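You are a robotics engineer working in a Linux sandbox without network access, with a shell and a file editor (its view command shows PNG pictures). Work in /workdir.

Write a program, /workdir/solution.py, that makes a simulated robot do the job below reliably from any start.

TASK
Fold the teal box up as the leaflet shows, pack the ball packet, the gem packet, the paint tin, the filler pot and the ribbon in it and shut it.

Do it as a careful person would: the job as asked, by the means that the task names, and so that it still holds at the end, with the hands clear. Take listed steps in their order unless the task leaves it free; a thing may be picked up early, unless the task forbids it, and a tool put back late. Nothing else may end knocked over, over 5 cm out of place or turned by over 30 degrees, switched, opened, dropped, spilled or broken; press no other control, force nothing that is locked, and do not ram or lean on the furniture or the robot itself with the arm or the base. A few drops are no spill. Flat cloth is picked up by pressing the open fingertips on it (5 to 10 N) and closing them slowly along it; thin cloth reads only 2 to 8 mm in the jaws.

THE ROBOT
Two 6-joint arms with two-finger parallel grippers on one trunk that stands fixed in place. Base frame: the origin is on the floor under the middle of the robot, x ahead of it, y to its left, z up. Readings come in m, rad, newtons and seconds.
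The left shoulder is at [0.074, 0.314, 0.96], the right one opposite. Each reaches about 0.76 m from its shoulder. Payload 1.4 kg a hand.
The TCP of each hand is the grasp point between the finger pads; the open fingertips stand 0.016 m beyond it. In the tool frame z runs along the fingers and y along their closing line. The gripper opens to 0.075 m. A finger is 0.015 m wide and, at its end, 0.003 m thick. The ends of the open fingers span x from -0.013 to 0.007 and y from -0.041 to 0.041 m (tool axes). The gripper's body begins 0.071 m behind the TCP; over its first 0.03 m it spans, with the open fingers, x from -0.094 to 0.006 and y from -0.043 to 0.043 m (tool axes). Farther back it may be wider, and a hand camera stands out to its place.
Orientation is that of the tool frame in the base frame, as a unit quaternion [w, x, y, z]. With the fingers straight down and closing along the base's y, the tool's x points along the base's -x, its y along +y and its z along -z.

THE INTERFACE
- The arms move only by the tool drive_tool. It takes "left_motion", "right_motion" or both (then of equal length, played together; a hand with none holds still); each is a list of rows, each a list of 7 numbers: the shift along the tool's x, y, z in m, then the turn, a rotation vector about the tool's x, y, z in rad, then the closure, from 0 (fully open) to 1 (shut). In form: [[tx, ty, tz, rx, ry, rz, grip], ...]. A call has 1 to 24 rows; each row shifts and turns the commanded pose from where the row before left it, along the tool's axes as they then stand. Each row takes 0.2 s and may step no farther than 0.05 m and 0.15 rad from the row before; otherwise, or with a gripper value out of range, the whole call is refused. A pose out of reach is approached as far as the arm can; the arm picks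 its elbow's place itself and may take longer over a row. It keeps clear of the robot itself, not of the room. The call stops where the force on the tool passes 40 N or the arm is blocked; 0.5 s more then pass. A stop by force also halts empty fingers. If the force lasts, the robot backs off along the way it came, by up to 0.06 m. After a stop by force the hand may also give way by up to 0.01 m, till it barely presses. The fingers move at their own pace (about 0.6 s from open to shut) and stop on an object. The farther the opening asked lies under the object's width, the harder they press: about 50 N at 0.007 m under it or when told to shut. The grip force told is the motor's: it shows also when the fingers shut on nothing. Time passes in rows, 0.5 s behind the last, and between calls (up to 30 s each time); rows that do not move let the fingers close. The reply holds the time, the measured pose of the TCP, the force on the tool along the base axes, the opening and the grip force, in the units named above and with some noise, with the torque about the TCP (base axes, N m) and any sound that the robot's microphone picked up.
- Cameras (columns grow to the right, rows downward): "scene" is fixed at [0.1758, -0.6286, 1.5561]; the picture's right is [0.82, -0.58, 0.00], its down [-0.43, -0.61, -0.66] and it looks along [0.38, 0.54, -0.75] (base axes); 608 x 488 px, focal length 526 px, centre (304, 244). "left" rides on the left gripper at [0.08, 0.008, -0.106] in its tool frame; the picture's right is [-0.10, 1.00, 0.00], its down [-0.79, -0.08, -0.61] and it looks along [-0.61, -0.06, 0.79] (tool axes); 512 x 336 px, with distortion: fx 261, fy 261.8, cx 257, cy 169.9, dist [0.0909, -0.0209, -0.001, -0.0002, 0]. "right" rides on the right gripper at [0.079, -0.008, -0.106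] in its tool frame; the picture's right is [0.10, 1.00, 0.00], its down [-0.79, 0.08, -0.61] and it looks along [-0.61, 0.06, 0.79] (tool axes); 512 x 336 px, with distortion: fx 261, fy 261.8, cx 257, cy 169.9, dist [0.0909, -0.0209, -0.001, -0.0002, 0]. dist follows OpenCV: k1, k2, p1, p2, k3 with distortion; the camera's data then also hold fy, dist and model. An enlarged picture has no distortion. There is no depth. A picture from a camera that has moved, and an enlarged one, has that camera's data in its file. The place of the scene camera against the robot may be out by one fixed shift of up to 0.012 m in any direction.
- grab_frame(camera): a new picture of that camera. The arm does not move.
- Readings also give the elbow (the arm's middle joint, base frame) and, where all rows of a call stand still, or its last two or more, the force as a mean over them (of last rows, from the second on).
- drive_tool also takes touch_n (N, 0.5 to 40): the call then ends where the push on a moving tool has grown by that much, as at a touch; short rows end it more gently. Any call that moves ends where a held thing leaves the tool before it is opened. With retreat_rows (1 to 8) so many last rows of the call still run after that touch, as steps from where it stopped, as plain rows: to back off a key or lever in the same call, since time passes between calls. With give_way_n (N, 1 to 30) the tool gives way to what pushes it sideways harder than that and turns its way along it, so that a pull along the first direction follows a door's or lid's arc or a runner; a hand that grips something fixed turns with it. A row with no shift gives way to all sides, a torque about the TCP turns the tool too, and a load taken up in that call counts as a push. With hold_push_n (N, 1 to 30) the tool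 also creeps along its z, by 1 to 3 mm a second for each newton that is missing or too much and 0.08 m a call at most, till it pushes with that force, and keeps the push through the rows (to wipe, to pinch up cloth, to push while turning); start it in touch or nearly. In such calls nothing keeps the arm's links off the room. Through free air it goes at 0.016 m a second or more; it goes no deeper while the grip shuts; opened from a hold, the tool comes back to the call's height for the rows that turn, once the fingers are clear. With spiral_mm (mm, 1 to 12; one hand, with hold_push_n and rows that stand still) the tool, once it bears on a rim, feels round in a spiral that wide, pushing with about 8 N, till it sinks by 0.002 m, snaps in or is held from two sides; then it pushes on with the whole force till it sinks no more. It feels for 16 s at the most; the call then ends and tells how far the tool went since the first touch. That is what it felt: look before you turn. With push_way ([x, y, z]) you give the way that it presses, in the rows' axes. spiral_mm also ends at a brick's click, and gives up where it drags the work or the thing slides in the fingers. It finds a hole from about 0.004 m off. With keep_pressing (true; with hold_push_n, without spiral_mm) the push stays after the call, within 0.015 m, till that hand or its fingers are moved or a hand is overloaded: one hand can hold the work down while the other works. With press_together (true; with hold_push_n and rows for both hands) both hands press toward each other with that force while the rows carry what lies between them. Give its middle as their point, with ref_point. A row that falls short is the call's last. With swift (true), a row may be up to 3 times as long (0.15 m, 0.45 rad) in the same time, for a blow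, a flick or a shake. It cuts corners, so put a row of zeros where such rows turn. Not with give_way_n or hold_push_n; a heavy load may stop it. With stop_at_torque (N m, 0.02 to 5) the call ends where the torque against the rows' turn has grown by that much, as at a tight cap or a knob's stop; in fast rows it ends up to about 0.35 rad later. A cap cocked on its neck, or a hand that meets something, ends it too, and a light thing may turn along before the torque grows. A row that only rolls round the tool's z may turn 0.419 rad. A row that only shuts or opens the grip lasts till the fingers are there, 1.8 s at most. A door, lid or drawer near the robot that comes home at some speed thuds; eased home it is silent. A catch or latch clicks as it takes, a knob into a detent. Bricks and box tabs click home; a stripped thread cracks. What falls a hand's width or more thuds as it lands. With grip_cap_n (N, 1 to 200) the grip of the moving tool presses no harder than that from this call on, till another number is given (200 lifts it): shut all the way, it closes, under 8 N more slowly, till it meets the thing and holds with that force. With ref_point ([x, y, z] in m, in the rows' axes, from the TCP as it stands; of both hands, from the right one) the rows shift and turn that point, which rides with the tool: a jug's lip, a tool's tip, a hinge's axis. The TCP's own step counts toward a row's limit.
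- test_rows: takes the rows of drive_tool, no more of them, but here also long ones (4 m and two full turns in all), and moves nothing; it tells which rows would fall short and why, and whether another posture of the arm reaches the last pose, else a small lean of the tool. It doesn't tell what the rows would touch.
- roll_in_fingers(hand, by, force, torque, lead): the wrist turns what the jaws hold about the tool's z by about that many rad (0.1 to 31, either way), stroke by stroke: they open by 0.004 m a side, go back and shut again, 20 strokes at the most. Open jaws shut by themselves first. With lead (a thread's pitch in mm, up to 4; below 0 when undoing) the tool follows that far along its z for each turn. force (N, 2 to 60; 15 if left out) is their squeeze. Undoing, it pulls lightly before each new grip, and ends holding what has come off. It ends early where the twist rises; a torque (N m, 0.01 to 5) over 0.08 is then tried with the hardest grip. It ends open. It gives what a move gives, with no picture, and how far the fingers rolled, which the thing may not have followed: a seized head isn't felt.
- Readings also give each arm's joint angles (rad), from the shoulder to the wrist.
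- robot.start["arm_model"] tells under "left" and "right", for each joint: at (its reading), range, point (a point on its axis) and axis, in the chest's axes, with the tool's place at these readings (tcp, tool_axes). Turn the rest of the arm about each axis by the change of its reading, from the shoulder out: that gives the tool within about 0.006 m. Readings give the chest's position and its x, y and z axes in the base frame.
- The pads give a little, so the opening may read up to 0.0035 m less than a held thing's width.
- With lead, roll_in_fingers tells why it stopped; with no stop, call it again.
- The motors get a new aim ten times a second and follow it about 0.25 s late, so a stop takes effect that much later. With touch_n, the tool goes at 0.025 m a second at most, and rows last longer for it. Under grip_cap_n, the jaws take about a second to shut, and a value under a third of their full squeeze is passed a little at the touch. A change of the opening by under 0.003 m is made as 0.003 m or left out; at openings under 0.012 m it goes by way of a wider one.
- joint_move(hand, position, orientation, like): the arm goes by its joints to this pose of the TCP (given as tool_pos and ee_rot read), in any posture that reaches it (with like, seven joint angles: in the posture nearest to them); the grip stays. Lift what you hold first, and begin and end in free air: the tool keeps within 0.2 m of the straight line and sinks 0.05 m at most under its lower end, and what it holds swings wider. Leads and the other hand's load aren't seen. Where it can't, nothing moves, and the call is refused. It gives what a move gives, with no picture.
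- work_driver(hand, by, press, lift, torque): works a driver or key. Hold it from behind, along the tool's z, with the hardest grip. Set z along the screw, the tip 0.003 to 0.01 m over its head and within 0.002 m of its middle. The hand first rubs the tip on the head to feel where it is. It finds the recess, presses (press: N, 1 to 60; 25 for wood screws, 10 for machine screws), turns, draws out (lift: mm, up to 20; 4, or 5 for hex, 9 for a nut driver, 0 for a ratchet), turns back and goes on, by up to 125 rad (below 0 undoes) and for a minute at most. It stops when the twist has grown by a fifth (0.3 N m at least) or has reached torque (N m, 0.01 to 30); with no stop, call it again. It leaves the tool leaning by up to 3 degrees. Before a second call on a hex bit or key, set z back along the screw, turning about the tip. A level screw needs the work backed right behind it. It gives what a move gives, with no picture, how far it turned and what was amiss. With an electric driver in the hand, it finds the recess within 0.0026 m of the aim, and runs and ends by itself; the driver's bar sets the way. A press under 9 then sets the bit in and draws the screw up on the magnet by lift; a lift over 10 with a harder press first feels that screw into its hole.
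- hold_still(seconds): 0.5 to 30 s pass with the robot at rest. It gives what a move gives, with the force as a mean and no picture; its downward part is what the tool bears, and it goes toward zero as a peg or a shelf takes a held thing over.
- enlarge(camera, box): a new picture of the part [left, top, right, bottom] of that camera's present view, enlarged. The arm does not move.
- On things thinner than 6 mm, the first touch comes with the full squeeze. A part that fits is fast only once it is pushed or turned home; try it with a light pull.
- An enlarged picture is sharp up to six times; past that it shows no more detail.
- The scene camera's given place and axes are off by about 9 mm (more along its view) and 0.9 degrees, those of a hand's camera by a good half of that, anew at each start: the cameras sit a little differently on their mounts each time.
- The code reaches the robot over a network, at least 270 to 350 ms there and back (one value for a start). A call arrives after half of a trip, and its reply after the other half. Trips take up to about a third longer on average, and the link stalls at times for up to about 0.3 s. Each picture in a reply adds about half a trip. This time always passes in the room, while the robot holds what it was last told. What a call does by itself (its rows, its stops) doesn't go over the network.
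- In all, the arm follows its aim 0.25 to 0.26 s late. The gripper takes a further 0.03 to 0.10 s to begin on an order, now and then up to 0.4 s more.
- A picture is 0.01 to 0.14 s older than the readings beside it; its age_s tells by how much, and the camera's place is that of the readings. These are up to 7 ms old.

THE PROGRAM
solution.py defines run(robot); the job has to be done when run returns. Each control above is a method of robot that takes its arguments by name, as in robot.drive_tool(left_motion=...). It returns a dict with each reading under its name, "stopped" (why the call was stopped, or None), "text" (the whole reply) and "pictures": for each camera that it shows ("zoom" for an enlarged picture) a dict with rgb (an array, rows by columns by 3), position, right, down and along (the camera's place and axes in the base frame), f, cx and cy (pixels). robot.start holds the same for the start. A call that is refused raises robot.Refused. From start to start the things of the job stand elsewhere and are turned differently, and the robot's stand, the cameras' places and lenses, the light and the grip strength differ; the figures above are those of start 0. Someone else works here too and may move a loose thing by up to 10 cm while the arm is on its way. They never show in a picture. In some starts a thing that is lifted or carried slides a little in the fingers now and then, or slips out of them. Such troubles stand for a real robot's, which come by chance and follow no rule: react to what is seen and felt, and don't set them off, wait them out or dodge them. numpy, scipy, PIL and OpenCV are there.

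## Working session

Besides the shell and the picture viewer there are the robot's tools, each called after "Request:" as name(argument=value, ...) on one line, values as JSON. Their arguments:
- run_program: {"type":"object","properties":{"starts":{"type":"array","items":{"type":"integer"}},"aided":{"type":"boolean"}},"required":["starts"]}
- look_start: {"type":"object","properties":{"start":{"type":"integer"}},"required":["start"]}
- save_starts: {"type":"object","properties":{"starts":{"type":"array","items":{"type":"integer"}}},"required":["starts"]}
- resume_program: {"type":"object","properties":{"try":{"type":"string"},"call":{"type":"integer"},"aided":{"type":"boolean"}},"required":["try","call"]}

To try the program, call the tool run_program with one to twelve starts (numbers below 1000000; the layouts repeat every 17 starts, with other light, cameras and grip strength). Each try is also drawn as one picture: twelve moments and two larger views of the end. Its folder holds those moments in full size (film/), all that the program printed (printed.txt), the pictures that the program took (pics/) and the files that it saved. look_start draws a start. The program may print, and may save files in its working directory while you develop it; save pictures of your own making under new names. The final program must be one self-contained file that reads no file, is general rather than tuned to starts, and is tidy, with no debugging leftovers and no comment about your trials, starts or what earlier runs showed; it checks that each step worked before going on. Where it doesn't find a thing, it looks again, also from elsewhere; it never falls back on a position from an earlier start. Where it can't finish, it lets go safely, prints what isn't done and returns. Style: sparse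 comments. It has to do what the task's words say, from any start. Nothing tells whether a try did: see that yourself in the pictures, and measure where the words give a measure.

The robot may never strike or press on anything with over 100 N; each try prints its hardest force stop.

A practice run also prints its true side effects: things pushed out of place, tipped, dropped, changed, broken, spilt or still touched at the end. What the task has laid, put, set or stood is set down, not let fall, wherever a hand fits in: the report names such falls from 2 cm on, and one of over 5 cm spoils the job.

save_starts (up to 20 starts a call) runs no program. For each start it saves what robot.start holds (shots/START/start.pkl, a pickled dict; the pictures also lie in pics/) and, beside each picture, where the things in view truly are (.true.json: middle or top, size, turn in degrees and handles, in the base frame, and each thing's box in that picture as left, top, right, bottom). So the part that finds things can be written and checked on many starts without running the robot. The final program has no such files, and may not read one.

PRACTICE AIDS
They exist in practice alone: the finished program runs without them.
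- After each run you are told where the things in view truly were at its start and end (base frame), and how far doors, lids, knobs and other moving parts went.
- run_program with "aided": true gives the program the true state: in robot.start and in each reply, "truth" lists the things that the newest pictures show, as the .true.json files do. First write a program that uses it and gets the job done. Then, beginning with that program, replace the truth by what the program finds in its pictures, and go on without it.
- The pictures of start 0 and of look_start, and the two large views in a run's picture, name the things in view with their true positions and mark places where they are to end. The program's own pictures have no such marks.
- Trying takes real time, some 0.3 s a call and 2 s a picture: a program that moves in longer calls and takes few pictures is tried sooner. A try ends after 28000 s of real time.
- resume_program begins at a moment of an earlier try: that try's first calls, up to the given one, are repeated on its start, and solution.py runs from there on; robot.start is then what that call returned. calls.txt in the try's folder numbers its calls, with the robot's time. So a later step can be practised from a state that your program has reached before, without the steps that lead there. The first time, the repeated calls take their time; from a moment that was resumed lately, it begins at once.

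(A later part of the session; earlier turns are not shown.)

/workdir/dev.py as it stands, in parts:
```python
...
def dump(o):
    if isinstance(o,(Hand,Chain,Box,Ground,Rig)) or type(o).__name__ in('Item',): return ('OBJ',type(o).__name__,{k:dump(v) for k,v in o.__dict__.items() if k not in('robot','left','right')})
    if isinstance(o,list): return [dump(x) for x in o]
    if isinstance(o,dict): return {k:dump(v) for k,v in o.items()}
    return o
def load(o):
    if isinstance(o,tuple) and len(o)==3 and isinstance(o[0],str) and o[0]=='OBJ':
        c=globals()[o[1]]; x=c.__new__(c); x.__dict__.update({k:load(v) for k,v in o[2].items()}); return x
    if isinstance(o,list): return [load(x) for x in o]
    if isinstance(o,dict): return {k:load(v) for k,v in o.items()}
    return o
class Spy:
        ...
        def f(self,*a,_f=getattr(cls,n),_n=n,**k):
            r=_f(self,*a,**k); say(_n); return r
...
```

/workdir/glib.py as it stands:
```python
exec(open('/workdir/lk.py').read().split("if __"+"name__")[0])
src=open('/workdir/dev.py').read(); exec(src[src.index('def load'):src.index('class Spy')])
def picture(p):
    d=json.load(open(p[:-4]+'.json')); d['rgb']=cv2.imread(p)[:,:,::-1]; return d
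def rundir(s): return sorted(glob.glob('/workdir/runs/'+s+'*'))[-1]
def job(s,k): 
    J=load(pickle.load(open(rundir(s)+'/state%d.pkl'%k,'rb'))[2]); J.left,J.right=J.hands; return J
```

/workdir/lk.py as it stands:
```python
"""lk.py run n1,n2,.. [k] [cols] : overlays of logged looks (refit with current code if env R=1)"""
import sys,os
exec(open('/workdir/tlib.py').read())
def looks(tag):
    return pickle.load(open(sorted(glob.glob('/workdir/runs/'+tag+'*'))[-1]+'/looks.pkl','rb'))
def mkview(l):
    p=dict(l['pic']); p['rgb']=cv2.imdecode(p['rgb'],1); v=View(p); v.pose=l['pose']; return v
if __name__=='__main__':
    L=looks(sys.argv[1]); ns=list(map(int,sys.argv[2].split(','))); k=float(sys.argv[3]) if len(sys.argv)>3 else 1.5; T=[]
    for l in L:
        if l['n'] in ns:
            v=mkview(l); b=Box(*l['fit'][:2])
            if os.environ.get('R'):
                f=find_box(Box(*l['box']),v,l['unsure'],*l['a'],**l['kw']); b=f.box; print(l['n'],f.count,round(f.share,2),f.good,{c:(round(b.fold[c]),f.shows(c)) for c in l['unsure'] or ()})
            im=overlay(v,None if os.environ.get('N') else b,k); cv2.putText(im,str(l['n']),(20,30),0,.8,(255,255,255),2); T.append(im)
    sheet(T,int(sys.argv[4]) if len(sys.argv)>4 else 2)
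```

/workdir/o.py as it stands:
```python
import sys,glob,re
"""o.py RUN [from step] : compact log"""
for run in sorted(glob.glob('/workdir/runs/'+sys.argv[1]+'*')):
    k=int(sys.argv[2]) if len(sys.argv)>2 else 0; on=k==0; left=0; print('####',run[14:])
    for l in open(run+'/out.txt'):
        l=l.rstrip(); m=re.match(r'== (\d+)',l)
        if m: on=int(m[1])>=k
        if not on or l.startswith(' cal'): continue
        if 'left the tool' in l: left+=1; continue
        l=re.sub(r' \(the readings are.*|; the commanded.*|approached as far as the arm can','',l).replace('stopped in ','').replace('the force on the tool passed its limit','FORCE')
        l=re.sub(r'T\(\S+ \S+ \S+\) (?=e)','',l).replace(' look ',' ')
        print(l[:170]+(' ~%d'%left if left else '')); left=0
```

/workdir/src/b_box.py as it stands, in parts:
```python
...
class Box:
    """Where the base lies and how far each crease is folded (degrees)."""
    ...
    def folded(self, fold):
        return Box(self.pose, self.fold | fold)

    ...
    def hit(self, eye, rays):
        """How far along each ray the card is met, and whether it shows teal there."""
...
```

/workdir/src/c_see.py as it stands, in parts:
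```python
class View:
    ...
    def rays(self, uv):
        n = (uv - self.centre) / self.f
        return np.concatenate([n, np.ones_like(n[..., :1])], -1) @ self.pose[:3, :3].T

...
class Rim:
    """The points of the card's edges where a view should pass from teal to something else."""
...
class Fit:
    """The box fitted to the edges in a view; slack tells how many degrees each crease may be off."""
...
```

```bash
cd /workdir && cat /tmp/tk.py; python3 /tmp/tk.py 074_start18 826 848; python3 /tmp/tk.py 074_start22 768 790;  python3 /tmp/tk.py 074_start31 763 785
```

```text
exec(open('/workdir/glib.py').read())
run=sys.argv[1]; J=job(run,11); C=pickle.load(open(rundir(run)+'/calls.pkl','rb')); L=looks(run)
B=Box(*[l for l in L if l['n']<int(sys.argv[2])][-1]['fit'][:2]); h=J.right; h.force=NO_FORCE
TN={'teal box lid':'lid','teal box lid flap':'flap','teal box back wall':'back'}
for n,name,kw,r in C:
    if int(sys.argv[2])<=n<=int(sys.argv[3]):
        if 'right_tool_pos' in r:
            h.note(r); T=inv(B.pose)@h.pose; w=h.opening
            s=np.sign(T[1,1]); print(n,name[:5],'front',apply(T,TIP+Y*s*w/2)*1e3,'rear',apply(T,TIP-Y*s*w/2)*1e3,'tilt %.0f'%(np.arctan2(T[1,2],-T[2,2])/RAD),'w%.1f %.0fN'%(w*1e3,h.squeeze),np.array(r['right_ft_force']))
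        if 'truth' in r: print('     ',{TN[t['name']]:t['now'] for t in r['truth'] if t['name'] in TN})
J.box=B
for step in ((62, 0, 70, 32), (63, -4, 85, 28), (65, -6, 100, 26), (68, -8, 112, 25), (73, -8, 114, 24), (77, -10, 112, 20)):
    T,w=J.tucking(*step); T=inv(B.pose)@T; s=np.sign(T[1,1]); print(step,'front',apply(T,TIP+Y*s*w/2)*1e3,'rear',apply(T,TIP-Y*s*w/2)*1e3,round(w*1e3,1))
for lid,flap in ((60,60),(62,67),(68,74),(71,81),(74,88),(78,89),(82,94)):
    F=Box(np.eye(4),{'back':88,'lid':lid,'flap':flap}).frames; print(lid,flap,'edge',apply(F['flap'],[0,-.3024,-CARD/2])*1e3,'tip',apply(F['flap'],[0,-.3453,-CARD/2])*1e3)
fs=sorted(glob.glob(rundir(run)+'/pics/*left.png'),key=lambda f:int(f.split('/')[-1].split('_')[0]))[-6:]; T=[]
Bl=Box(*[l for l in L if l['cam']=='left'][-1]['fit'][:2])
for f in fs:
    v=View(picture(f)); v.pose=J.left.camera(v); fit=find_box(Bl.folded({'back':88,'lid':70,'flap':80,'near wing':89,'far wing':89}),v,{'lid':(50,92),'flap':(50,125)})
    print(fit.count,round(fit.share,2),fit.good,[(round(fit.box.fold[c]),fit.shows(c)) for c in('back','lid','flap')] if fit.count else ''); T.append(overlay(v,fit.box,1))
sheet(T,3)
768 drive front [  4.2  98.3 122.9] rear [  4.1  23.8 116.4] tilt 5 w74.8 0N [-5.2 -6.5 -0.6]
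      {'flap': 60.9, 'lid': 60.5}
769 drive front [ 10.2  83.6 110.9] rear [ 10.4  15.7 110.8] tilt 0 w67.9 0N [-2.6 -2.   0.1]
      {'flap': 62.1, 'lid': 61.3}
770 drive front [ 11.3  82.6 110.5] rear [ 11.4  14.7 110.8] tilt -0 w67.9 1N [-1.3 -0.4  0.3]
      {'flap': 63.9, 'lid': 61.2}
771 drive front [ 12.7  82.  110.5] rear [ 12.9  14.1 110.7] tilt -0 w67.9 0N [-3.7 -2.7 -0.4]
      {'flap': 64.8, 'lid': 61.1}
772 drive front [ 15.   74.9 107.2] rear [ 15.3  20.2 110.5] tilt -3 w54.8 0N [-7.3 -6.3 -0.6]
      {'flap': 76.3, 'lid': 62.9}
773 drive front [ 15.   74.5 107.3] rear [ 15.   19.8 110.6] tilt -4 w54.8 0N [-5.6 -4.5  1. ]
      {'flap': 76.7, 'lid': 63.0}
774 drive front [ 16.5  72.  107.8] rear [ 16.2  17.4 111.4] tilt -4 w54.8 1N [-2.4 -2.4 -0.1]
      {'flap': 77.5, 'lid': 63.2}
775 drive front [ 16.2  62.1 103.9] rear [ 15.8  14.7 110. ] tilt -7 w47.8 0N [-3.1 -1.6  0.4]
      {'flap': 90.1, 'lid': 68.9}
776 drive front [ 14.9  63.9 101.9] rear [ 14.8  16.5 108. ] tilt -7 w47.8 1N [-6.1 -5.9  0.4]
      {'flap': 90.0, 'lid': 69.5}
777 drive front [ 15.3  63.9 101.4] rear [ 15.2  16.5 107.6] tilt -7 w47.8 0N [-0.3 -0.8  1. ]
      {'flap': 90.0, 'lid': 69.7}
778 drive front [16.4 60.7 98.9] rear [ 16.4  17.2 105.7] tilt -9 w44.1 0N [-1.8 -0.6 -0.3]
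      {'flap': 94.8, 'lid': 70.7}
779 drive front [16.2 61.3 97.6] rear [ 16.1  17.7 104.6] tilt -9 w44.1 1N [-0.3  0.3 -0.1]
      {'flap': 94.9, 'lid': 71.1}
780 drive front [15.5 61.7 96.3] rear [ 15.4  18.2 103.2] tilt -9 w44.1 1N [-3.3 -2.5  1.9]
      {'flap': 94.9, 'lid': 71.5}
781 drive front [15.9 63.5 92.6] rear [ 15.8  20.  100.1] tilt -10 w44.1 2N [3.7 3.4 2.7]
      {'flap': 94.5, 'lid': 72.9}
782 drive front [16.  63.6 90.6] rear [15.9 20.1 98.2] tilt -10 w44.1 1N [1.5 2.3 2. ]
      {'flap': 94.3, 'lid': 73.7}
783 drive front [16.1 63.4 88.8] rear [16.  20.  96.5] tilt -10 w44.1 1N [-4.8 -4.1  0.6]
      {'flap': 94.3, 'lid': 74.3}
784 drive front [14.9 66.1 79.9] rear [14.9 16.7 88.5] tilt -10 w50.2 0N [-0.8  0.2  1.8]
      {'flap': 92.5, 'lid': 77.1}
785 drive front [14.9 66.1 79.7] rear [14.9 16.7 88.3] tilt -10 w50.2 1N [-1.   2.2  1.7]
      {'flap': 92.5, 'lid': 77.2}
786 drive front [15.  66.2 79.3] rear [14.9 16.7 88. ] tilt -10 w50.2 1N [5.2 6.1 1.3]
      {'flap': 92.7, 'lid': 77.5}
787 drive front [13.8 68.  75.7] rear [13.8 15.5 85.1] tilt -10 w53.4 0N [2.  3.3 4.7]
      {'flap': 91.5, 'lid': 78.1}
788 drive front [14.  68.6 75.7] rear [13.8 16.  85. ] tilt -10 w53.4 0N [4.8 5.7 4.5]
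      {'flap': 91.5, 'lid': 78.1}
789 drive front [14.4 68.6 75. ] rear [14.4 16.  84.3] tilt -10 w53.4 1N [3.4 5.6 8.1]
      {'flap': 91.5, 'lid': 78.1}
790 drive front [ 7.1 79.6 70. ] rear [ 7.6  5.3 81.2] tilt -9 w75.1 0N [-1.2 -5.3  6.5]
      {'flap': 89.3, 'lid': 77.7}
(62, 0, 70, 32) front [ 14.   79.9 112.7] rear [ 14.   16.  112.7] 63.9
(63, -4, 85, 28) front [ 14.   72.7 107.4] rear [ 14.   17.8 111.2] 55.0
(65, -6, 100, 26) front [ 14.   67.4 100.5] rear [ 14.   16.2 105.8] 51.4
(68, -8, 112, 25) front [14.  64.3 92.3] rear [14.  16.  99.1] 48.7
(73, -8, 114, 24) front [14.  66.3 80. ] rear [14.  12.3 87.6] 54.5
(77, -10, 112, 20) front [14.  69.1 73.1] rear [14.  19.6 81.8] 50.3
60 60 edge [  0.   50.3 140.6] tip [  0.   88.2 120.5]
62 67 edge [  0.   53.4 135.6] tip [  0.   87.6 109.8]
68 74 edge [  0.   61.3 120.2] tip [ 0.  88.9 87.4]
71 81 edge [  0.   64.7 112.2] tip [ 0.  86.2 75. ]
74 88 edge [  0.   67.7 103.9] tip [ 0.  82.4 63.6]
78 89 edge [ 0.  70.9 92.9] tip [ 0.  82.  51.5]
82 94 edge [ 0.  73.3 81.6] tip [ 0.  77.7 38.9]
58 0.51 False [(88, np.True_), (92, np.False_), (58, np.False_)]
60 0.54 False [(88, np.True_), (92, np.False_), (58, np.False_)]
185 0.82 True [(88, np.False_), (92, np.False_), (50, np.False_)]
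209 0.9 True [(88, np.False_), (81, np.True_), (106, np.False_)]
188 0.8 True [(88, np.False_), (92, np.False_), (50, np.False_)]
188 0.83 True [(88, np.False_), (92, np.False_), (50, np.False_)]
763 drive front [  0.1  99.6 122.9] rear [  0.   25.1 116.1] tilt 5 w74.8 0N [0.3 0.6 1.4]
      {'flap': 61.5, 'lid': 61.0}
764 drive front [  5.8  84.3 111.4] rear [  5.8  16.3 111.1] tilt 0 w68.0 0N [-2.9 -1.   1.2]
      {'flap': 65.0, 'lid': 61.5}
765 drive front [  7.6  83.  110.6] rear [  7.6  15.  110.7] tilt -0 w68.0 0N [-0.3  0.9  2.5]
      {'flap': 66.6, 'lid': 61.6}
766 drive front [  9.5  81.4 110.5] rear [  9.5  13.4 110.4] tilt 0 w68.0 1N [0.7 0.7 0.4]
      {'flap': 69.1, 'lid': 61.7}
767 drive front [ 11.3  72.5 107.9] rear [ 11.4  17.8 111. ] tilt -3 w54.8 0N [-3.  -1.6 -0.2]
      {'flap': 80.4, 'lid': 64.2}
768 drive front [ 11.7  73.1 106.9] rear [ 11.8  18.4 110.4] tilt -4 w54.8 0N [3.4 3.3 1.6]
      {'flap': 80.3, 'lid': 65.3}
769 drive front [ 10.5  73.  106.6] rear [ 10.7  18.3 110.4] tilt -4 w54.8 0N [-2.7 -1.6 -1.5]
      {'flap': 80.3, 'lid': 65.6}
770 drive front [ 11.6  65.  101. ] rear [ 11.6  17.3 107. ] tilt -7 w48.0 1N [-1.9 -0.7  0. ]
      {'flap': 90.5, 'lid': 70.5}
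771 drive front [ 11.   65.5 101. ] rear [ 11.   17.9 106.9] tilt -7 w48.0 1N [0.1 0.3 1.2]
      {'flap': 90.4, 'lid': 70.6}
772 drive front [ 10.9  65.8 100.6] rear [ 10.8  18.2 106.5] tilt -7 w48.0 0N [3.9 2.7 1.3]
      {'flap': 90.6, 'lid': 70.7}
773 drive front [11.6 61.5 97.5] rear [ 11.4  18.  104.3] tilt -9 w44.0 2N [-3.6 -1.3  0.9]
      {'flap': 100.0, 'lid': 71.6}
774 drive front [11.6 61.7 97.3] rear [ 11.6  18.3 104.1] tilt -9 w44.0 1N [-0.5  1.   1.8]
      {'flap': 100.0, 'lid': 71.7}
775 drive front [11.6 61.9 96.5] rear [ 11.6  18.5 103.6] tilt -9 w44.0 1N [-1.   1.1  0.2]
      {'flap': 100.1, 'lid': 72.0}
776 drive front [11.5 63.6 91.5] rear [11.6 20.2 99.3] tilt -10 w44.0 1N [-1.4  0.1  1.7]
      {'flap': 100.0, 'lid': 73.8}
777 drive front [11.4 63.6 91.3] rear [11.5 20.2 99.1] tilt -10 w44.0 0N [1.2 3.6 1. ]
      {'flap': 100.0, 'lid': 73.9}
778 drive front [11.5 63.8 89.4] rear [11.4 20.5 97. ] tilt -10 w44.0 0N [2.5 4.5 2. ]
      {'flap': 100.0, 'lid': 74.7}
779 drive front [11.2 65.9 80.4] rear [11.1 16.3 89.3] tilt -10 w50.4 1N [-1.9  1.9  2.8]
      {'flap': 100.5, 'lid': 77.1}
780 drive front [11.1 66.  79.5] rear [11.1 16.4 88.3] tilt -10 w50.4 1N [0.8 4.8 3.3]
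      {'flap': 100.4, 'lid': 77.6}
781 drive front [10.8 67.  76.7] rear [10.7 17.3 85.1] tilt -10 w50.4 1N [3.6 4.6 2.6]
      {'flap': 100.2, 'lid': 79.1}
782 drive front [10.8 69.  70.5] rear [10.6 16.2 79.5] tilt -10 w53.6 1N [0.1 1.7 2.7]
      {'flap': 98.3, 'lid': 81.4}
783 drive front [10.9 69.4 68.3] rear [10.9 16.6 77.3] tilt -10 w53.6 1N [-0.9  2.1  2.2]
      {'flap': 97.7, 'lid': 82.2}
784 drive front [10.9 69.4 68. ] rear [10.9 16.6 77.4] tilt -10 w53.6 2N [0.4 0.9 1.5]
      {'flap': 97.5, 'lid': 82.3}
785 drive front [-4.7 79.5 62.2] rear [-4.4  5.9 73.3] tilt -9 w74.4 1N [ 5.3  3.3 -0.2]
      {'flap': 92.4, 'lid': 83.0}
(62, 0, 70, 32) front [ 10.   79.9 112.1] rear [ 10.   16.  112.1] 63.9
(63, -4, 85, 28) front [ 10.   72.7 106.9] rear [ 10.   17.7 110.7] 55.0
(65, -6, 100, 26) front [10.  67.3 99.9] rear [ 10.   16.2 105.3] 51.4
(68, -8, 112, 25) front [10.  64.2 91.8] rear [10.  15.9 98.6] 48.7
(73, -8, 114, 24) front [10.  66.2 79.5] rear [10.  12.2 87. ] 54.5
(77, -10, 112, 20) front [10.  69.  72.6] rear [10.  19.5 81.3] 50.3
60 60 edge [  0.   50.3 140.6] tip [  0.   88.2 120.5]
62 67 edge [  0.   53.4 135.6] tip [  0.   87.6 109.8]
68 74 edge [  0.   61.3 120.2] tip [ 0.  88.9 87.4]
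71 81 edge [  0.   64.7 112.2] tip [ 0.  86.2 75. ]
74 88 edge [  0.   67.7 103.9] tip [ 0.  82.4 63.6]
78 89 edge [ 0.  70.9 92.9] tip [ 0.  82.  51.5]
82 94 edge [ 0.  73.3 81.6] tip [ 0.  77.7 38.9]
88 0.85 True [(88, np.False_), (50, np.False_), (125, np.False_)]
98 0.6 True [(89, np.False_), (91, np.False_), (50, np.False_)]
95 0.59 False [(89, np.False_), (91, np.False_), (50, np.False_)]
93 0.73 True [(88, np.True_), (91, np.True_), (50, np.False_)]
93 0.73 True [(88, np.True_), (91, np.True_), (50, np.False_)]
179 0.8 True [(88, np.False_), (92, np.False_), (50, np.False_)]
  File "/tmp/tk.py", line 2, in <module>
    run=sys.argv[1]; J=job(run,11); C=pickle.load(open(rundir(run)+'/calls.pkl','rb')); L=looks(run)
                       ~~~^^^^^^^^
  File "<string>", line 7, in job
FileNotFoundError: [Errno 2] No such file or directory: '/workdir/runs/074_start18/state11.pkl'
```

```bash
cd /workdir && python3 o.py 074_start26 9 | sed -n '1,/== 10/p' | cut -c1-130; for s in 18 19 20 22 25 28 29 31 33; do python3 o.py 074_start$s 9 | sed -n '1,/== 10/p' | grep -vE "z8 \[|^== " | grep -vE "(1.00|0.9[0-9]) seat.*tilt 0" | cut -c1-130; done
```

```text
#### 074_start26
== 9 packing #573 t=1184
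  #599 ball packet 0.94 z8 [-13.  -8.]
  #621 ball packet 1.00 seat [20. 18.] true in box (20 19 12) yaw -14 tilt 0
  #623 gem packet 0.92 z8 [-1.  3.]
Trouble with the gem packet: something is in the way
  #652 gem packet 0.98 z8 [-4. -6.]
  #654 gem packet 0.91 z8 [-2.  3.]
  #677 gem packet 0.92 seat [-25.  -6.] true in box (-28 -4 21) yaw -5 tilt 29
  #679 paint tin 1.00 z8 [-1. -4.]
  #701 paint tin 0.89 seat [-34.  35.] true in box (-36 38 12) yaw 72 tilt 0
  #703 filler pot 0.98 z8 [-3. -4.]
Trouble with the filler pot: the fingers have missed
  #714 no filler pot (span 0.04)
  #716 no filler pot (span 0.15)
  #720 filler pot 0.97 z8 [-4. -4.]
  #741 filler pot 0.99 seat [-26. -58.] true in box (-26 -58 12) yaw 25 tilt 0
  #744 ribbon 1.00 z8 [-4. -5.]
  #766 ribbon 0.98 seat [ 35. -38.] true in box (33 -37 11) yaw 27 tilt 0
  #769 ball packet 0.99 seat [29. 18.] true in box (28 18 12) yaw -13 tilt 0
  #772 gem packet 0.83 seat [-26.  -9.] true in box (-27 -5 21) yaw -2 tilt 29
  #775 paint tin 0.92 seat [-33.  35.] true in box (-36 38 12) yaw 72 tilt 0
  #778 filler pot 1.00 seat [-25. -58.] true in box (-26 -58 12) yaw 25 tilt 0
  #781 ribbon 0.98 seat [ 33. -38.] true in box (33 -37 11) yaw 27 tilt 0
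== 10 shutting the lid #781 t=1613
#### 074_start18
  #762 ribbon 0.89 seat [ 27. -27.] true in box (27 -25 11) yaw 34 tilt 0
  #768 gem packet 0.89 seat [-37.  -4.] true in box (-36 -4 11) yaw -30 tilt 0
#### 074_start19
 #596 l n91 0.59 BAD e(-15 -4 -0.5 z-0.1)
  #646 paint tin 0.88 seat [-28.  40.] true in box (-31 42 12) yaw -27 tilt 0
  #695 ribbon 0.81 seat [ 33. -25.] true in box (33 -24 11) yaw -13 tilt 0
  #704 paint tin 0.89 seat [-27.  40.] true in box (-31 42 12) yaw -27 tilt 0
  #710 ribbon 0.82 seat [ 33. -25.] true in box (33 -24 11) yaw -13 tilt 0
#### 074_start20
Trouble with the ribbon: the fingers have missed
  #720 ribbon 0.79 seat [ 26. -20.] true in box (25 -19 11) yaw 46 tilt 0
  #735 ribbon 0.79 seat [ 26. -20.] true in box (25 -19 11) yaw 46 tilt 0
#### 074_start22
Trouble with the ribbon: the fingers have missed
  #694 no ribbon (span 0.04)
  #726 gem packet 0.83 seat [-42.  -3.] true in box (-41 -2 11) yaw -1 tilt 0
#### 074_start25
#### 074_start28
  #722 ribbon 0.86 seat [ 29. -31.] true in box (28 -29 11) yaw -10 tilt 0
  #737 ribbon 0.86 seat [ 28. -30.] true in box (28 -29 11) yaw -10 tilt 0
#### 074_start29
  #687 ribbon 0.82 seat [ 30. -21.] true in box (30 -21 11) yaw -39 tilt 0
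  #702 ribbon 0.82 seat [ 30. -22.] true in box (30 -21 11) yaw -39 tilt 0
#### 074_start31
  #715 ribbon 0.84 seat [ 29. -27.] true in box (28 -25 11) yaw -16 tilt 0
  #730 ribbon 0.85 seat [ 29. -26.] true in box (28 -25 11) yaw -16 tilt 0
#### 074_start33
  #747 ribbon 0.80 seat [ 27. -23.] true in box (25 -22 11) yaw -19 tilt 0
  #762 ribbon 0.80 seat [ 27. -22.] true in box (25 -22 11) yaw -19 tilt 0
```

```bash
cd /workdir && for s in 18 19 20 22 23 25 26 28 29 31 33; do python3 o.py 074_start$s | sed -n '1p;/== 2 /,/== 8 /p' | grep -vE '^==|#[0-9]+ (roll|pinned|down|closed|dragged|top) |heard: click' | grep -E "####|Trouble|!|BAD|UNSHOWN|pinch|lock_tabs" | cut -c1-140; done
```

```text
#### 074_start18
 #166 l n133 0.92 BAD e(21 -9 0.2 z-0.1) ffe -0/-9
 #273 r n61 0.91 UNSHOWN e(17 -3 -0.5 z1.1) front 0/46 top 0/1 far 86/80
  #351 lock_tabs T(0.388 -0.148 -1 tilt1) top 75 inner 104 near 88 nbe 86 fbe 86
 #359 r n57 0.80 BAD e(23 1 -3.1 z0.5) front 20/90 top 80/75 inner 99/104 near 83/88
 #359 r n64 0.88 UNSHOWN e(19 -3 -1.3 z1.1) front 20/90 top 30/75 inner 0/104 nfe 77/90 far 80/88
 #364 r n197 0.77 UNSHOWN e(16 -2 -0.6 z0.5) front 89/90 top 78/75 inner 0/104 nfe 77/90 far 80/88 ffe 78/90
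  #388 lock_tabs T(0.371 -0.147 0) top 82 inner 97 nbe 86
 #412 r n83 1.00 UNSHOWN e(17 -1 0.3 z1.2) back 45/22
#### 074_start19
 #223 r n80 0.58 BAD e(-16 4 -0.6 z-0.4) far 83/85 ffe 98/77
 #226 r n133 0.86 UNSHOWN e(-20 0 -0.6 z2.3) far 84/85 ffe 96/77
 #281 r n112 0.83 UNSHOWN e(-15 -1 -0.6 z0.0) front 66/49 top 10/8
 #284 r n118 0.89 UNSHOWN e(-17 -0 -0.3 z1.8) front 49/49 top 10/8
 #287 r n120 0.92 UNSHOWN e(-17 -1 -0.6 z2.7) front 45/49 top 8/8
 #290 r n136 0.70 UNSHOWN e(-17 -1 -0.7 z2.7) front 49/49 top 6/8 far 85/80
  #358 lock_tabs T(0.407 -0.060 0) top 81 inner 98 nbe 88 fbe 88
 #384 r n63 0.95 UNSHOWN e(-12 3 -0.3 z-0.0) front 86/90 back 0/29
#### 074_start20
 #261 r n49 0.63 BAD e(3 2 -0.5 z0.3) front 0/48 top 0/1 far 85/80
  #338 lock_tabs T(0.384 -0.178 -2) top 73 inner 106 near 88 nbe 87 fbe 86
 #346 r n32 0.42 BAD e(13 7 -3.7 z0.8) front 20/90 top 80/73 inner 99/106 near 77/88
 #346 r n64 0.82 UNSHOWN e(6 2 -0.7 z1.0) front 20/90 top 30/73 inner 0/106 nfe 78/90 far 80/88
 #351 r n201 0.77 UNSHOWN e(5 2 0.1 z-2.1) front 89/90 top 78/73 inner 0/106 nfe 78/90 far 80/88 ffe 77/90
  #375 lock_tabs T(0.367 -0.178 -1) top 84 inner 96 near 91 nbe 88
 #396 r n62 0.93 UNSHOWN e(8 2 -0.3 z-0.0) top 80/84 inner 99/96 back 0/20
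#### 074_start22
 #284 r n102 0.84 UNSHOWN e(11 -6 -0.1 z1.5) front 66/46 top 9/7 far 82/78
 #287 r n97 0.76 UNSHOWN e(12 -7 -0.0 z0.7) front 50/46 top 5/7 far 82/78
 #290 r n120 0.91 UNSHOWN e(10 -7 -0.0 z2.1) front 41/46 top 11/7 far 82/78
 #293 r n146 0.81 UNSHOWN e(12 -6 -0.3 z-0.1) front 47/46 top 4/7 far 82/78
  #363 lock_tabs T(0.382 -0.039 0) top 80 inner 99 nbe 87 fbe 87
 #389 r n54 0.93 UNSHOWN e(13 -6 0.3 z-0.0) back 0/30
#### 074_start23
 #144 l n124 0.91 BAD e(-20 -6 0.2 z0.9) ffe -0/-10 fbe 0/-11
 #266 r n118 0.93 UNSHOWN e(-24 -1 -0.0 z1.2) front 52/50 top 4/8 far 84/80
 #269 r n109 0.86 UNSHOWN e(-26 -2 0.3 z1.1) front 47/50 top 12/8
 #272 r n138 0.88 UNSHOWN e(-24 -2 -0.3 z0.7) front 51/50 top 4/8
 #275 r n111 0.84 UNSHOWN e(-25 -3 0.1 z1.3) front 45/50 top 7/8 far 84/80
  #337 lock_tabs T(0.417 -0.031 0) top 81 inner 98 nbe 88 fbe 87
 #363 r n55 0.98 UNSHOWN e(-22 -0 -0.2 z0.4) back 0/16
#### 074_start25
 #197 l n124 0.90 BAD e(-4 -12 -0.2 z0.3) ffe 1/-8
 #304 r n96 0.89 UNSHOWN e(-7 -9 -0.5 z0.4) front 64/45 top 2/? far 85/80
 #307 r n104 0.85 UNSHOWN e(-6 -9 -0.4 z1.3) front 56/45 top 0/8 near 79/82 far 83/80
 #310 r n89 0.71 UNSHOWN e(-5 -8 -0.6 z-0.2) front 6/45 top 17/8 near 78/82 far 84/80
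 #313 r n154 0.75 UNSHOWN e(-7 -9 -0.4 z1.8) front 46/45 top 4/8 far 85/80
  #375 lock_tabs T(0.391 -0.051 0) top 80 inner 99 nbe 87
 #400 r n53 0.90 UNSHOWN e(-2 -5 -0.1 z0.0) back 0/27
#### 074_start26
 #268 r n97 0.85 UNSHOWN e(-0 -6 -0.7 z0.7) front 63/49 top 6/8 far 85/80
 #271 r n83 0.63 UNSHOWN e(0 -5 -0.7 z0.5) front 38/49 top 15/8 far 83/80
 #274 r n121 0.95 UNSHOWN e(-2 -6 -0.6 z2.3) front 43/49 top 9/8 far 84/80
 #277 r n149 0.70 UNSHOWN e(-5 -5 -0.6 z0.7) front 38/49 top 11/8 near 85/81 far 84/80
  #352 lock_tabs T(0.392 -0.025 0) top 80 inner 99 nbe 87 fbe 88
 #378 r n54 0.95 UNSHOWN e(1 -5 -0.6 z-0.0) back 0/28
#### 074_start28
 #277 r n92 0.82 UNSHOWN e(-8 -3 -0.6 z0.9) front 63/39 top 12/? far 86/80
 #280 r n94 0.76 UNSHOWN e(-7 -2 -0.3 z0.4) front 46/39 top 5/8 far 84/80
 #283 r n92 0.70 UNSHOWN e(-8 -2 -0.7 z0.7) front 3/39 top 15/8 far 85/80
  ! #342 row 1 (left hand): FORCE at 40 N
Trouble with the inner wall: row 1 (left hand): FORCE at 40 N
 #368 r n53 0.96 UNSHOWN e(-6 -0 -0.0 z0.0) back 0/26
#### 074_start29
 #280 r n92 0.83 UNSHOWN e(-4 -5 -0.2 z0.3) front 70/49 top 0/? far 84/79
 #283 r n111 0.83 UNSHOWN e(-5 -4 0.3 z1.7) front 48/49 top 12/7
 #286 r n106 0.87 UNSHOWN e(-6 -6 -0.1 z2.7) front 46/49 top 12/7
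 #289 r n140 0.71 UNSHOWN e(-7 -5 0.0 z0.6) front 42/49 top 9/7 far 84/79
  #351 lock_tabs T(0.408 -0.026 0) top 80 inner 99 nbe 87
 #377 r n60 0.91 UNSHOWN e(-1 -1 0.1 z-0.0) back 0/29
#### 074_start31
 #247 r n165 0.94 UNSHOWN e(-1 2 0.1 z2.4) near 74/72 nfe 78/77
 #291 r n100 0.79 UNSHOWN e(1 1 0.1 z0.7) front 57/41 top 15/? far 86/80
 #294 r n100 0.76 UNSHOWN e(-0 4 0.3 z0.2) front 42/41 top 10/8 nfe 80/77 far 86/80
 #297 r n121 0.94 UNSHOWN e(-0 1 0.5 z3.1) front 38/41 top 13/8 far 83/80
 #300 r n156 0.77 UNSHOWN e(1 1 0.1 z2.2) front 42/41 top 5/8 far 86/80
  #366 lock_tabs T(0.372 -0.105 -1) top 81 inner 98 nbe 87 fbe 88
 #392 r n59 0.98 UNSHOWN e(4 5 0.1 z-0.0) back 0/27
#### 074_start33
 #278 r n150 0.90 UNSHOWN e(-11 0 0.3 z2.1) near 71/71 nfe 78/77
 #311 r n94 0.81 UNSHOWN e(-9 -0 -0.0 z0.9) front 60/41 top 4/7 far 85/80
 #314 r n80 0.64 UNSHOWN e(-9 1 -0.0 z0.3) front 31/41 top 18/7 far 83/80
 #317 r n109 0.75 UNSHOWN e(-9 0 -0.4 z1.4) front 65/41 top 0/7
 #320 r n120 0.93 UNSHOWN e(-11 -1 0.1 z2.8) front 37/41 top 10/7 far 84/80
 #323 r n142 0.80 UNSHOWN e(-9 -0 0.0 z0.5) front 34/41 top 16/7 far 85/80
  #403 lock_tabs T(0.400 -0.041 0) top 80 inner 99 nbe 88 fbe 87
 #428 r n49 0.89 UNSHOWN e(-8 2 -0.3 z-0.0) back 0/30
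```

```bash
cd /workdir && cat tlib.py sub.py; cat src/a_kin.py | head -60; R=1 python3 lk.py 074_start22 792,803,807,831,834,757 1.2 2
```

```text
import pickle,sys,glob,time,json
for f in sorted(glob.glob('/workdir/src/*.py')): exec(open(f).read())
np.set_printoptions(suppress=True,linewidth=200,precision=1)
def overlay(view,box,k=2,gamma=.7):
    im=cv2.resize((255*(view.rgb/255)**gamma).astype('u1'),None,fx=k,fy=k,interpolation=cv2.INTER_CUBIC)
    if box is not None:
        r=Rim(box,view); off=r.offsets(view,2)
        for p,o in zip(r.uv,off): cv2.circle(im,tuple(((p+.5)*k).astype(int)),1,(255,255,0) if abs(o)<1.2 else (255,0,0),-1)
    return im
def sheet(T,C=3,name='t'):
    H=max(t.shape[0] for t in T); W=max(t.shape[1] for t in T)
    T=[np.pad(t,((0,H-t.shape[0]),(0,W-t.shape[1]),(0,0))) for t in T]; C=min(C,len(T))
    while len(T)%C: T.append(T[0]*0)
    cv2.imwrite(f'/workdir/pics/{name}.png',np.vstack([np.hstack(T[i:i+C]) for i in range(0,len(T),C)])[:,:,::-1])
def shot_truth(s):
    T={}
    for f in glob.glob(f'/workdir/shots/{s}/pics/*.true.json'):
        d=json.load(open(f))
        for t in (d if isinstance(d,list) else d['things']): T[t['name']]=t
    return T
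def sub(f,a,b):
    f='/workdir/'+(f if '.' in f else [x for x in __import__('glob').glob('src/'+f+'_*',root_dir='/workdir')][0])
    s=open(f).read(); assert s.count(a)>=1,(f,a); open(f,'w').write(s.replace(a,b))
import itertools
import re

import cv2
import numpy as np
from scipy.optimize import least_squares
from scipy.spatial.transform import Rotation

X, Y, Z = np.eye(3)
RAD = np.pi / 180


def unit(v):
    v = np.asarray(v, float)
    return v / np.linalg.norm(v)


def rot(v):
    return cv2.Rodrigues(np.asarray(v, float))[0]


def rotvec(R):
    return Rotation.from_matrix(R).as_rotvec()


def frame(R=None, p=(0, 0, 0)):
    T = np.eye(4)
    if R is not None:
        T[:3, :3] = R
    T[:3, 3] = p
    return T


def inv(T):
    return frame(T[:3, :3].T, -T[:3, :3].T @ T[:3, 3])


def apply(T, p):
    return np.asarray(p, float) @ T[:3, :3].T + T[:3, 3]


def about(point, v):
    R = rot(v)
    return frame(R, point - R @ point)


def blend(A, B, s):
    R = A[:3, :3] @ rot(s * rotvec(A[:3, :3].T @ B[:3, :3]))
    return frame(R, (1 - s) * A[:3, 3] + s * B[:3, 3])


def gap(A, B):
    return np.linalg.norm(A[:3, 3] - B[:3, 3]), np.linalg.norm(rotvec(A[:3, :3].T @ B[:3, :3]))


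def aim(z, x):
    """Tool axes with the fingers along z and the camera side as near x as may be."""
    z = unit(z)
    x = unit(x - z * (z @ x))
    return np.column_stack([x, np.cross(z, x), z])
757 119 0.88 True {'back': (20, np.False_), 'lid': (4, np.False_), 'flap': (65, np.True_)}
792 63 0.83 True {'lid': (75, np.True_)}
803 80 1.0 True {'back': (85, np.True_), 'lid': (83, np.True_), 'flap': (50, np.False_)}
807 230 0.84 True {'back': (87, np.True_), 'lid': (80, np.True_), 'flap': (78, np.True_)}
831 57 0.81 False {'lid': (89, np.True_)}
834 183 0.78 True {'lid': (85, np.True_)}
```

View /workdir/pics/t.png

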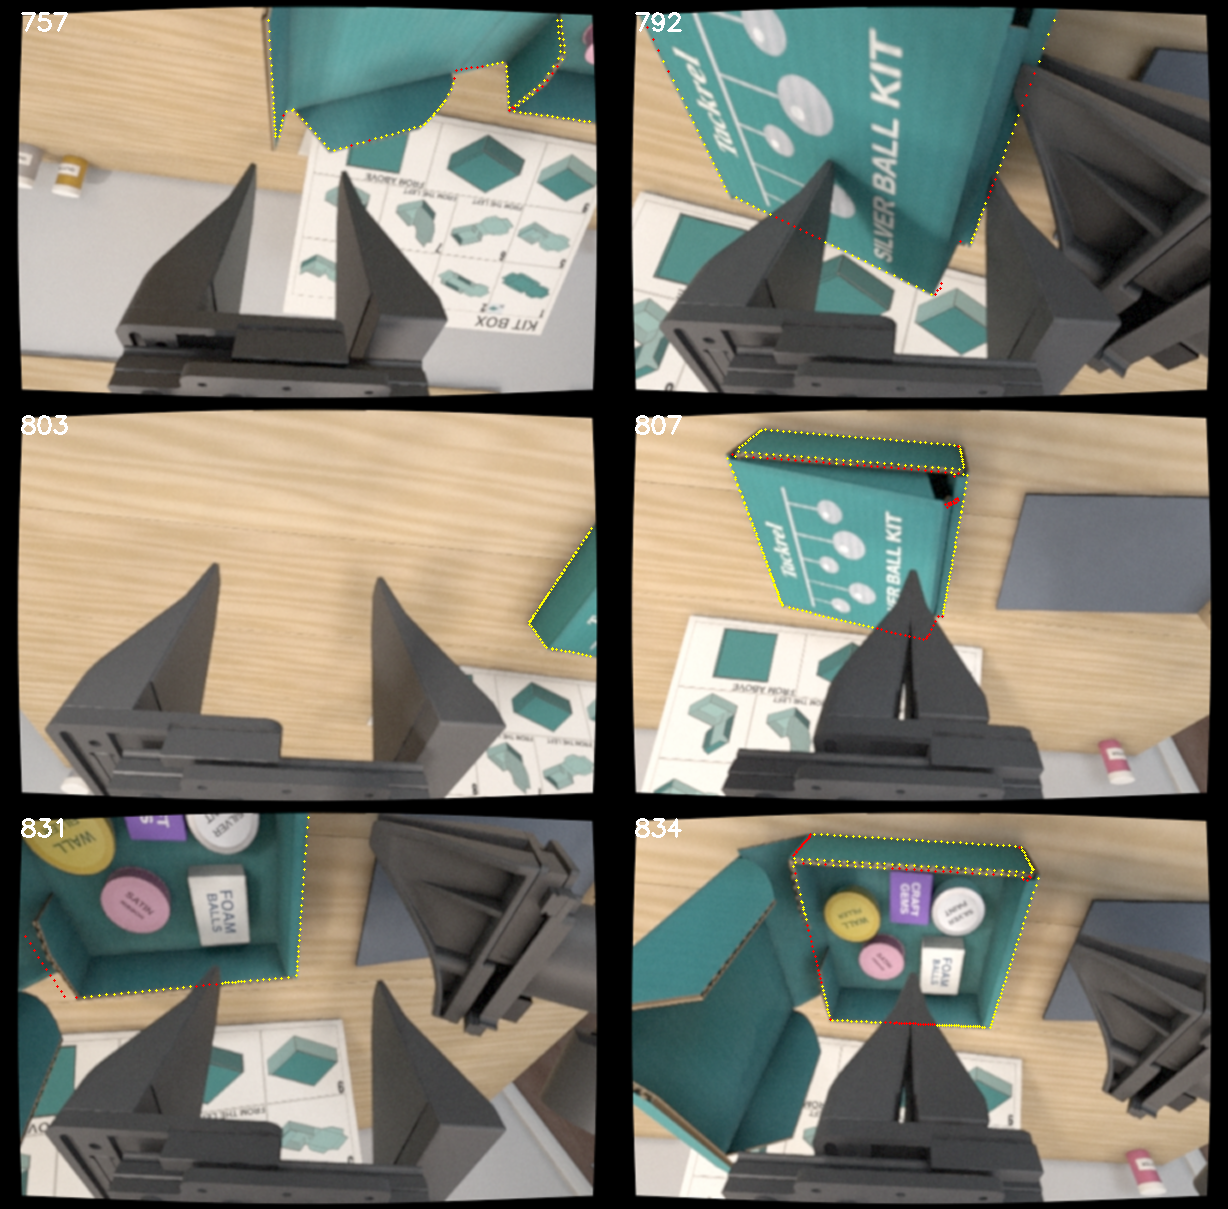

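```bash
cd /workdir && cat > /tmp/set.py <<'E'
"""collect looks with truth"""
import pickle,glob
TN={'right side':'near','left side':'far','right front ear':'near front ear','left front ear':'far front ear','right back ear':'near back ear','left back ear':'far back ear','front wall':'front','wall top':'top','inner wall':'inner','back wall':'back','lid':'lid','lid flap':'flap','right lid wing':'near wing','left lid wing':'far wing'}
import sys
S=[]
for run in sorted(sum((glob.glob('/workdir/runs/'+p+'*') for p in sys.argv[1:]),[])):
    try: L=pickle.load(open(run+'/looks.pkl','rb')); C=pickle.load(open(run+'/calls.pkl','rb'))
    except Exception as e: continue
    seen={n:{TN[t['name'][9:]]:t['now'] for t in r['truth'] if t['name'][9:] in TN} for n,_,_,r in C if 'truth' in r}
    for l in L:
        b=l['T'].get('teal box')
        if not b or b['tilt']>5: continue
        F={}
        for n in sorted(seen,key=lambda n:-(n-l['n'] if n>=l['n'] else 1000+l['n']-n)):
            if n<=l['n']+10: F.update(seen[n])
        l['F']=F; l['run']=run[14:]; l['now']=seen.get(l['n'],{}); S.append(l)
pickle.dump(S,open('/tmp/set.pkl','wb')); print(len(S),sum(bool(l['unsure']) for l in S))
E
python3 /tmp/set.py 074
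cat > /tmp/tm.py <<'E'
exec(open('/workdir/glib.py').read())
S=pickle.load(open('/tmp/set.pkl','rb')); l=[l for l in S if l['run']=='074_start22' and l['n']==807][0]
v=mkview(l); b=Box(*l['fit'][:2])
def T(f,n=20):
    t=time.time()
    for _ in range(n): f()
    return (time.time()-t)/n*1e3
uv=np.stack(np.meshgrid(np.arange(4,512,8.),np.arange(4,336,8.)),-1).reshape(-1,2); R=v.rays(uv)
print(T(lambda:b.folded({'lid':3})),T(lambda:Rim(b,v)),T(lambda:b.hit(v.eye,R)),T(lambda:Fit(b,v),3),T(lambda:mkview(l),3))
E
python3 /tmp/tm.py
```

```text
1252 428
0.20333528518676758 32.392215728759766 6.305575370788574 203.1699021657308 9.108861287434896
```

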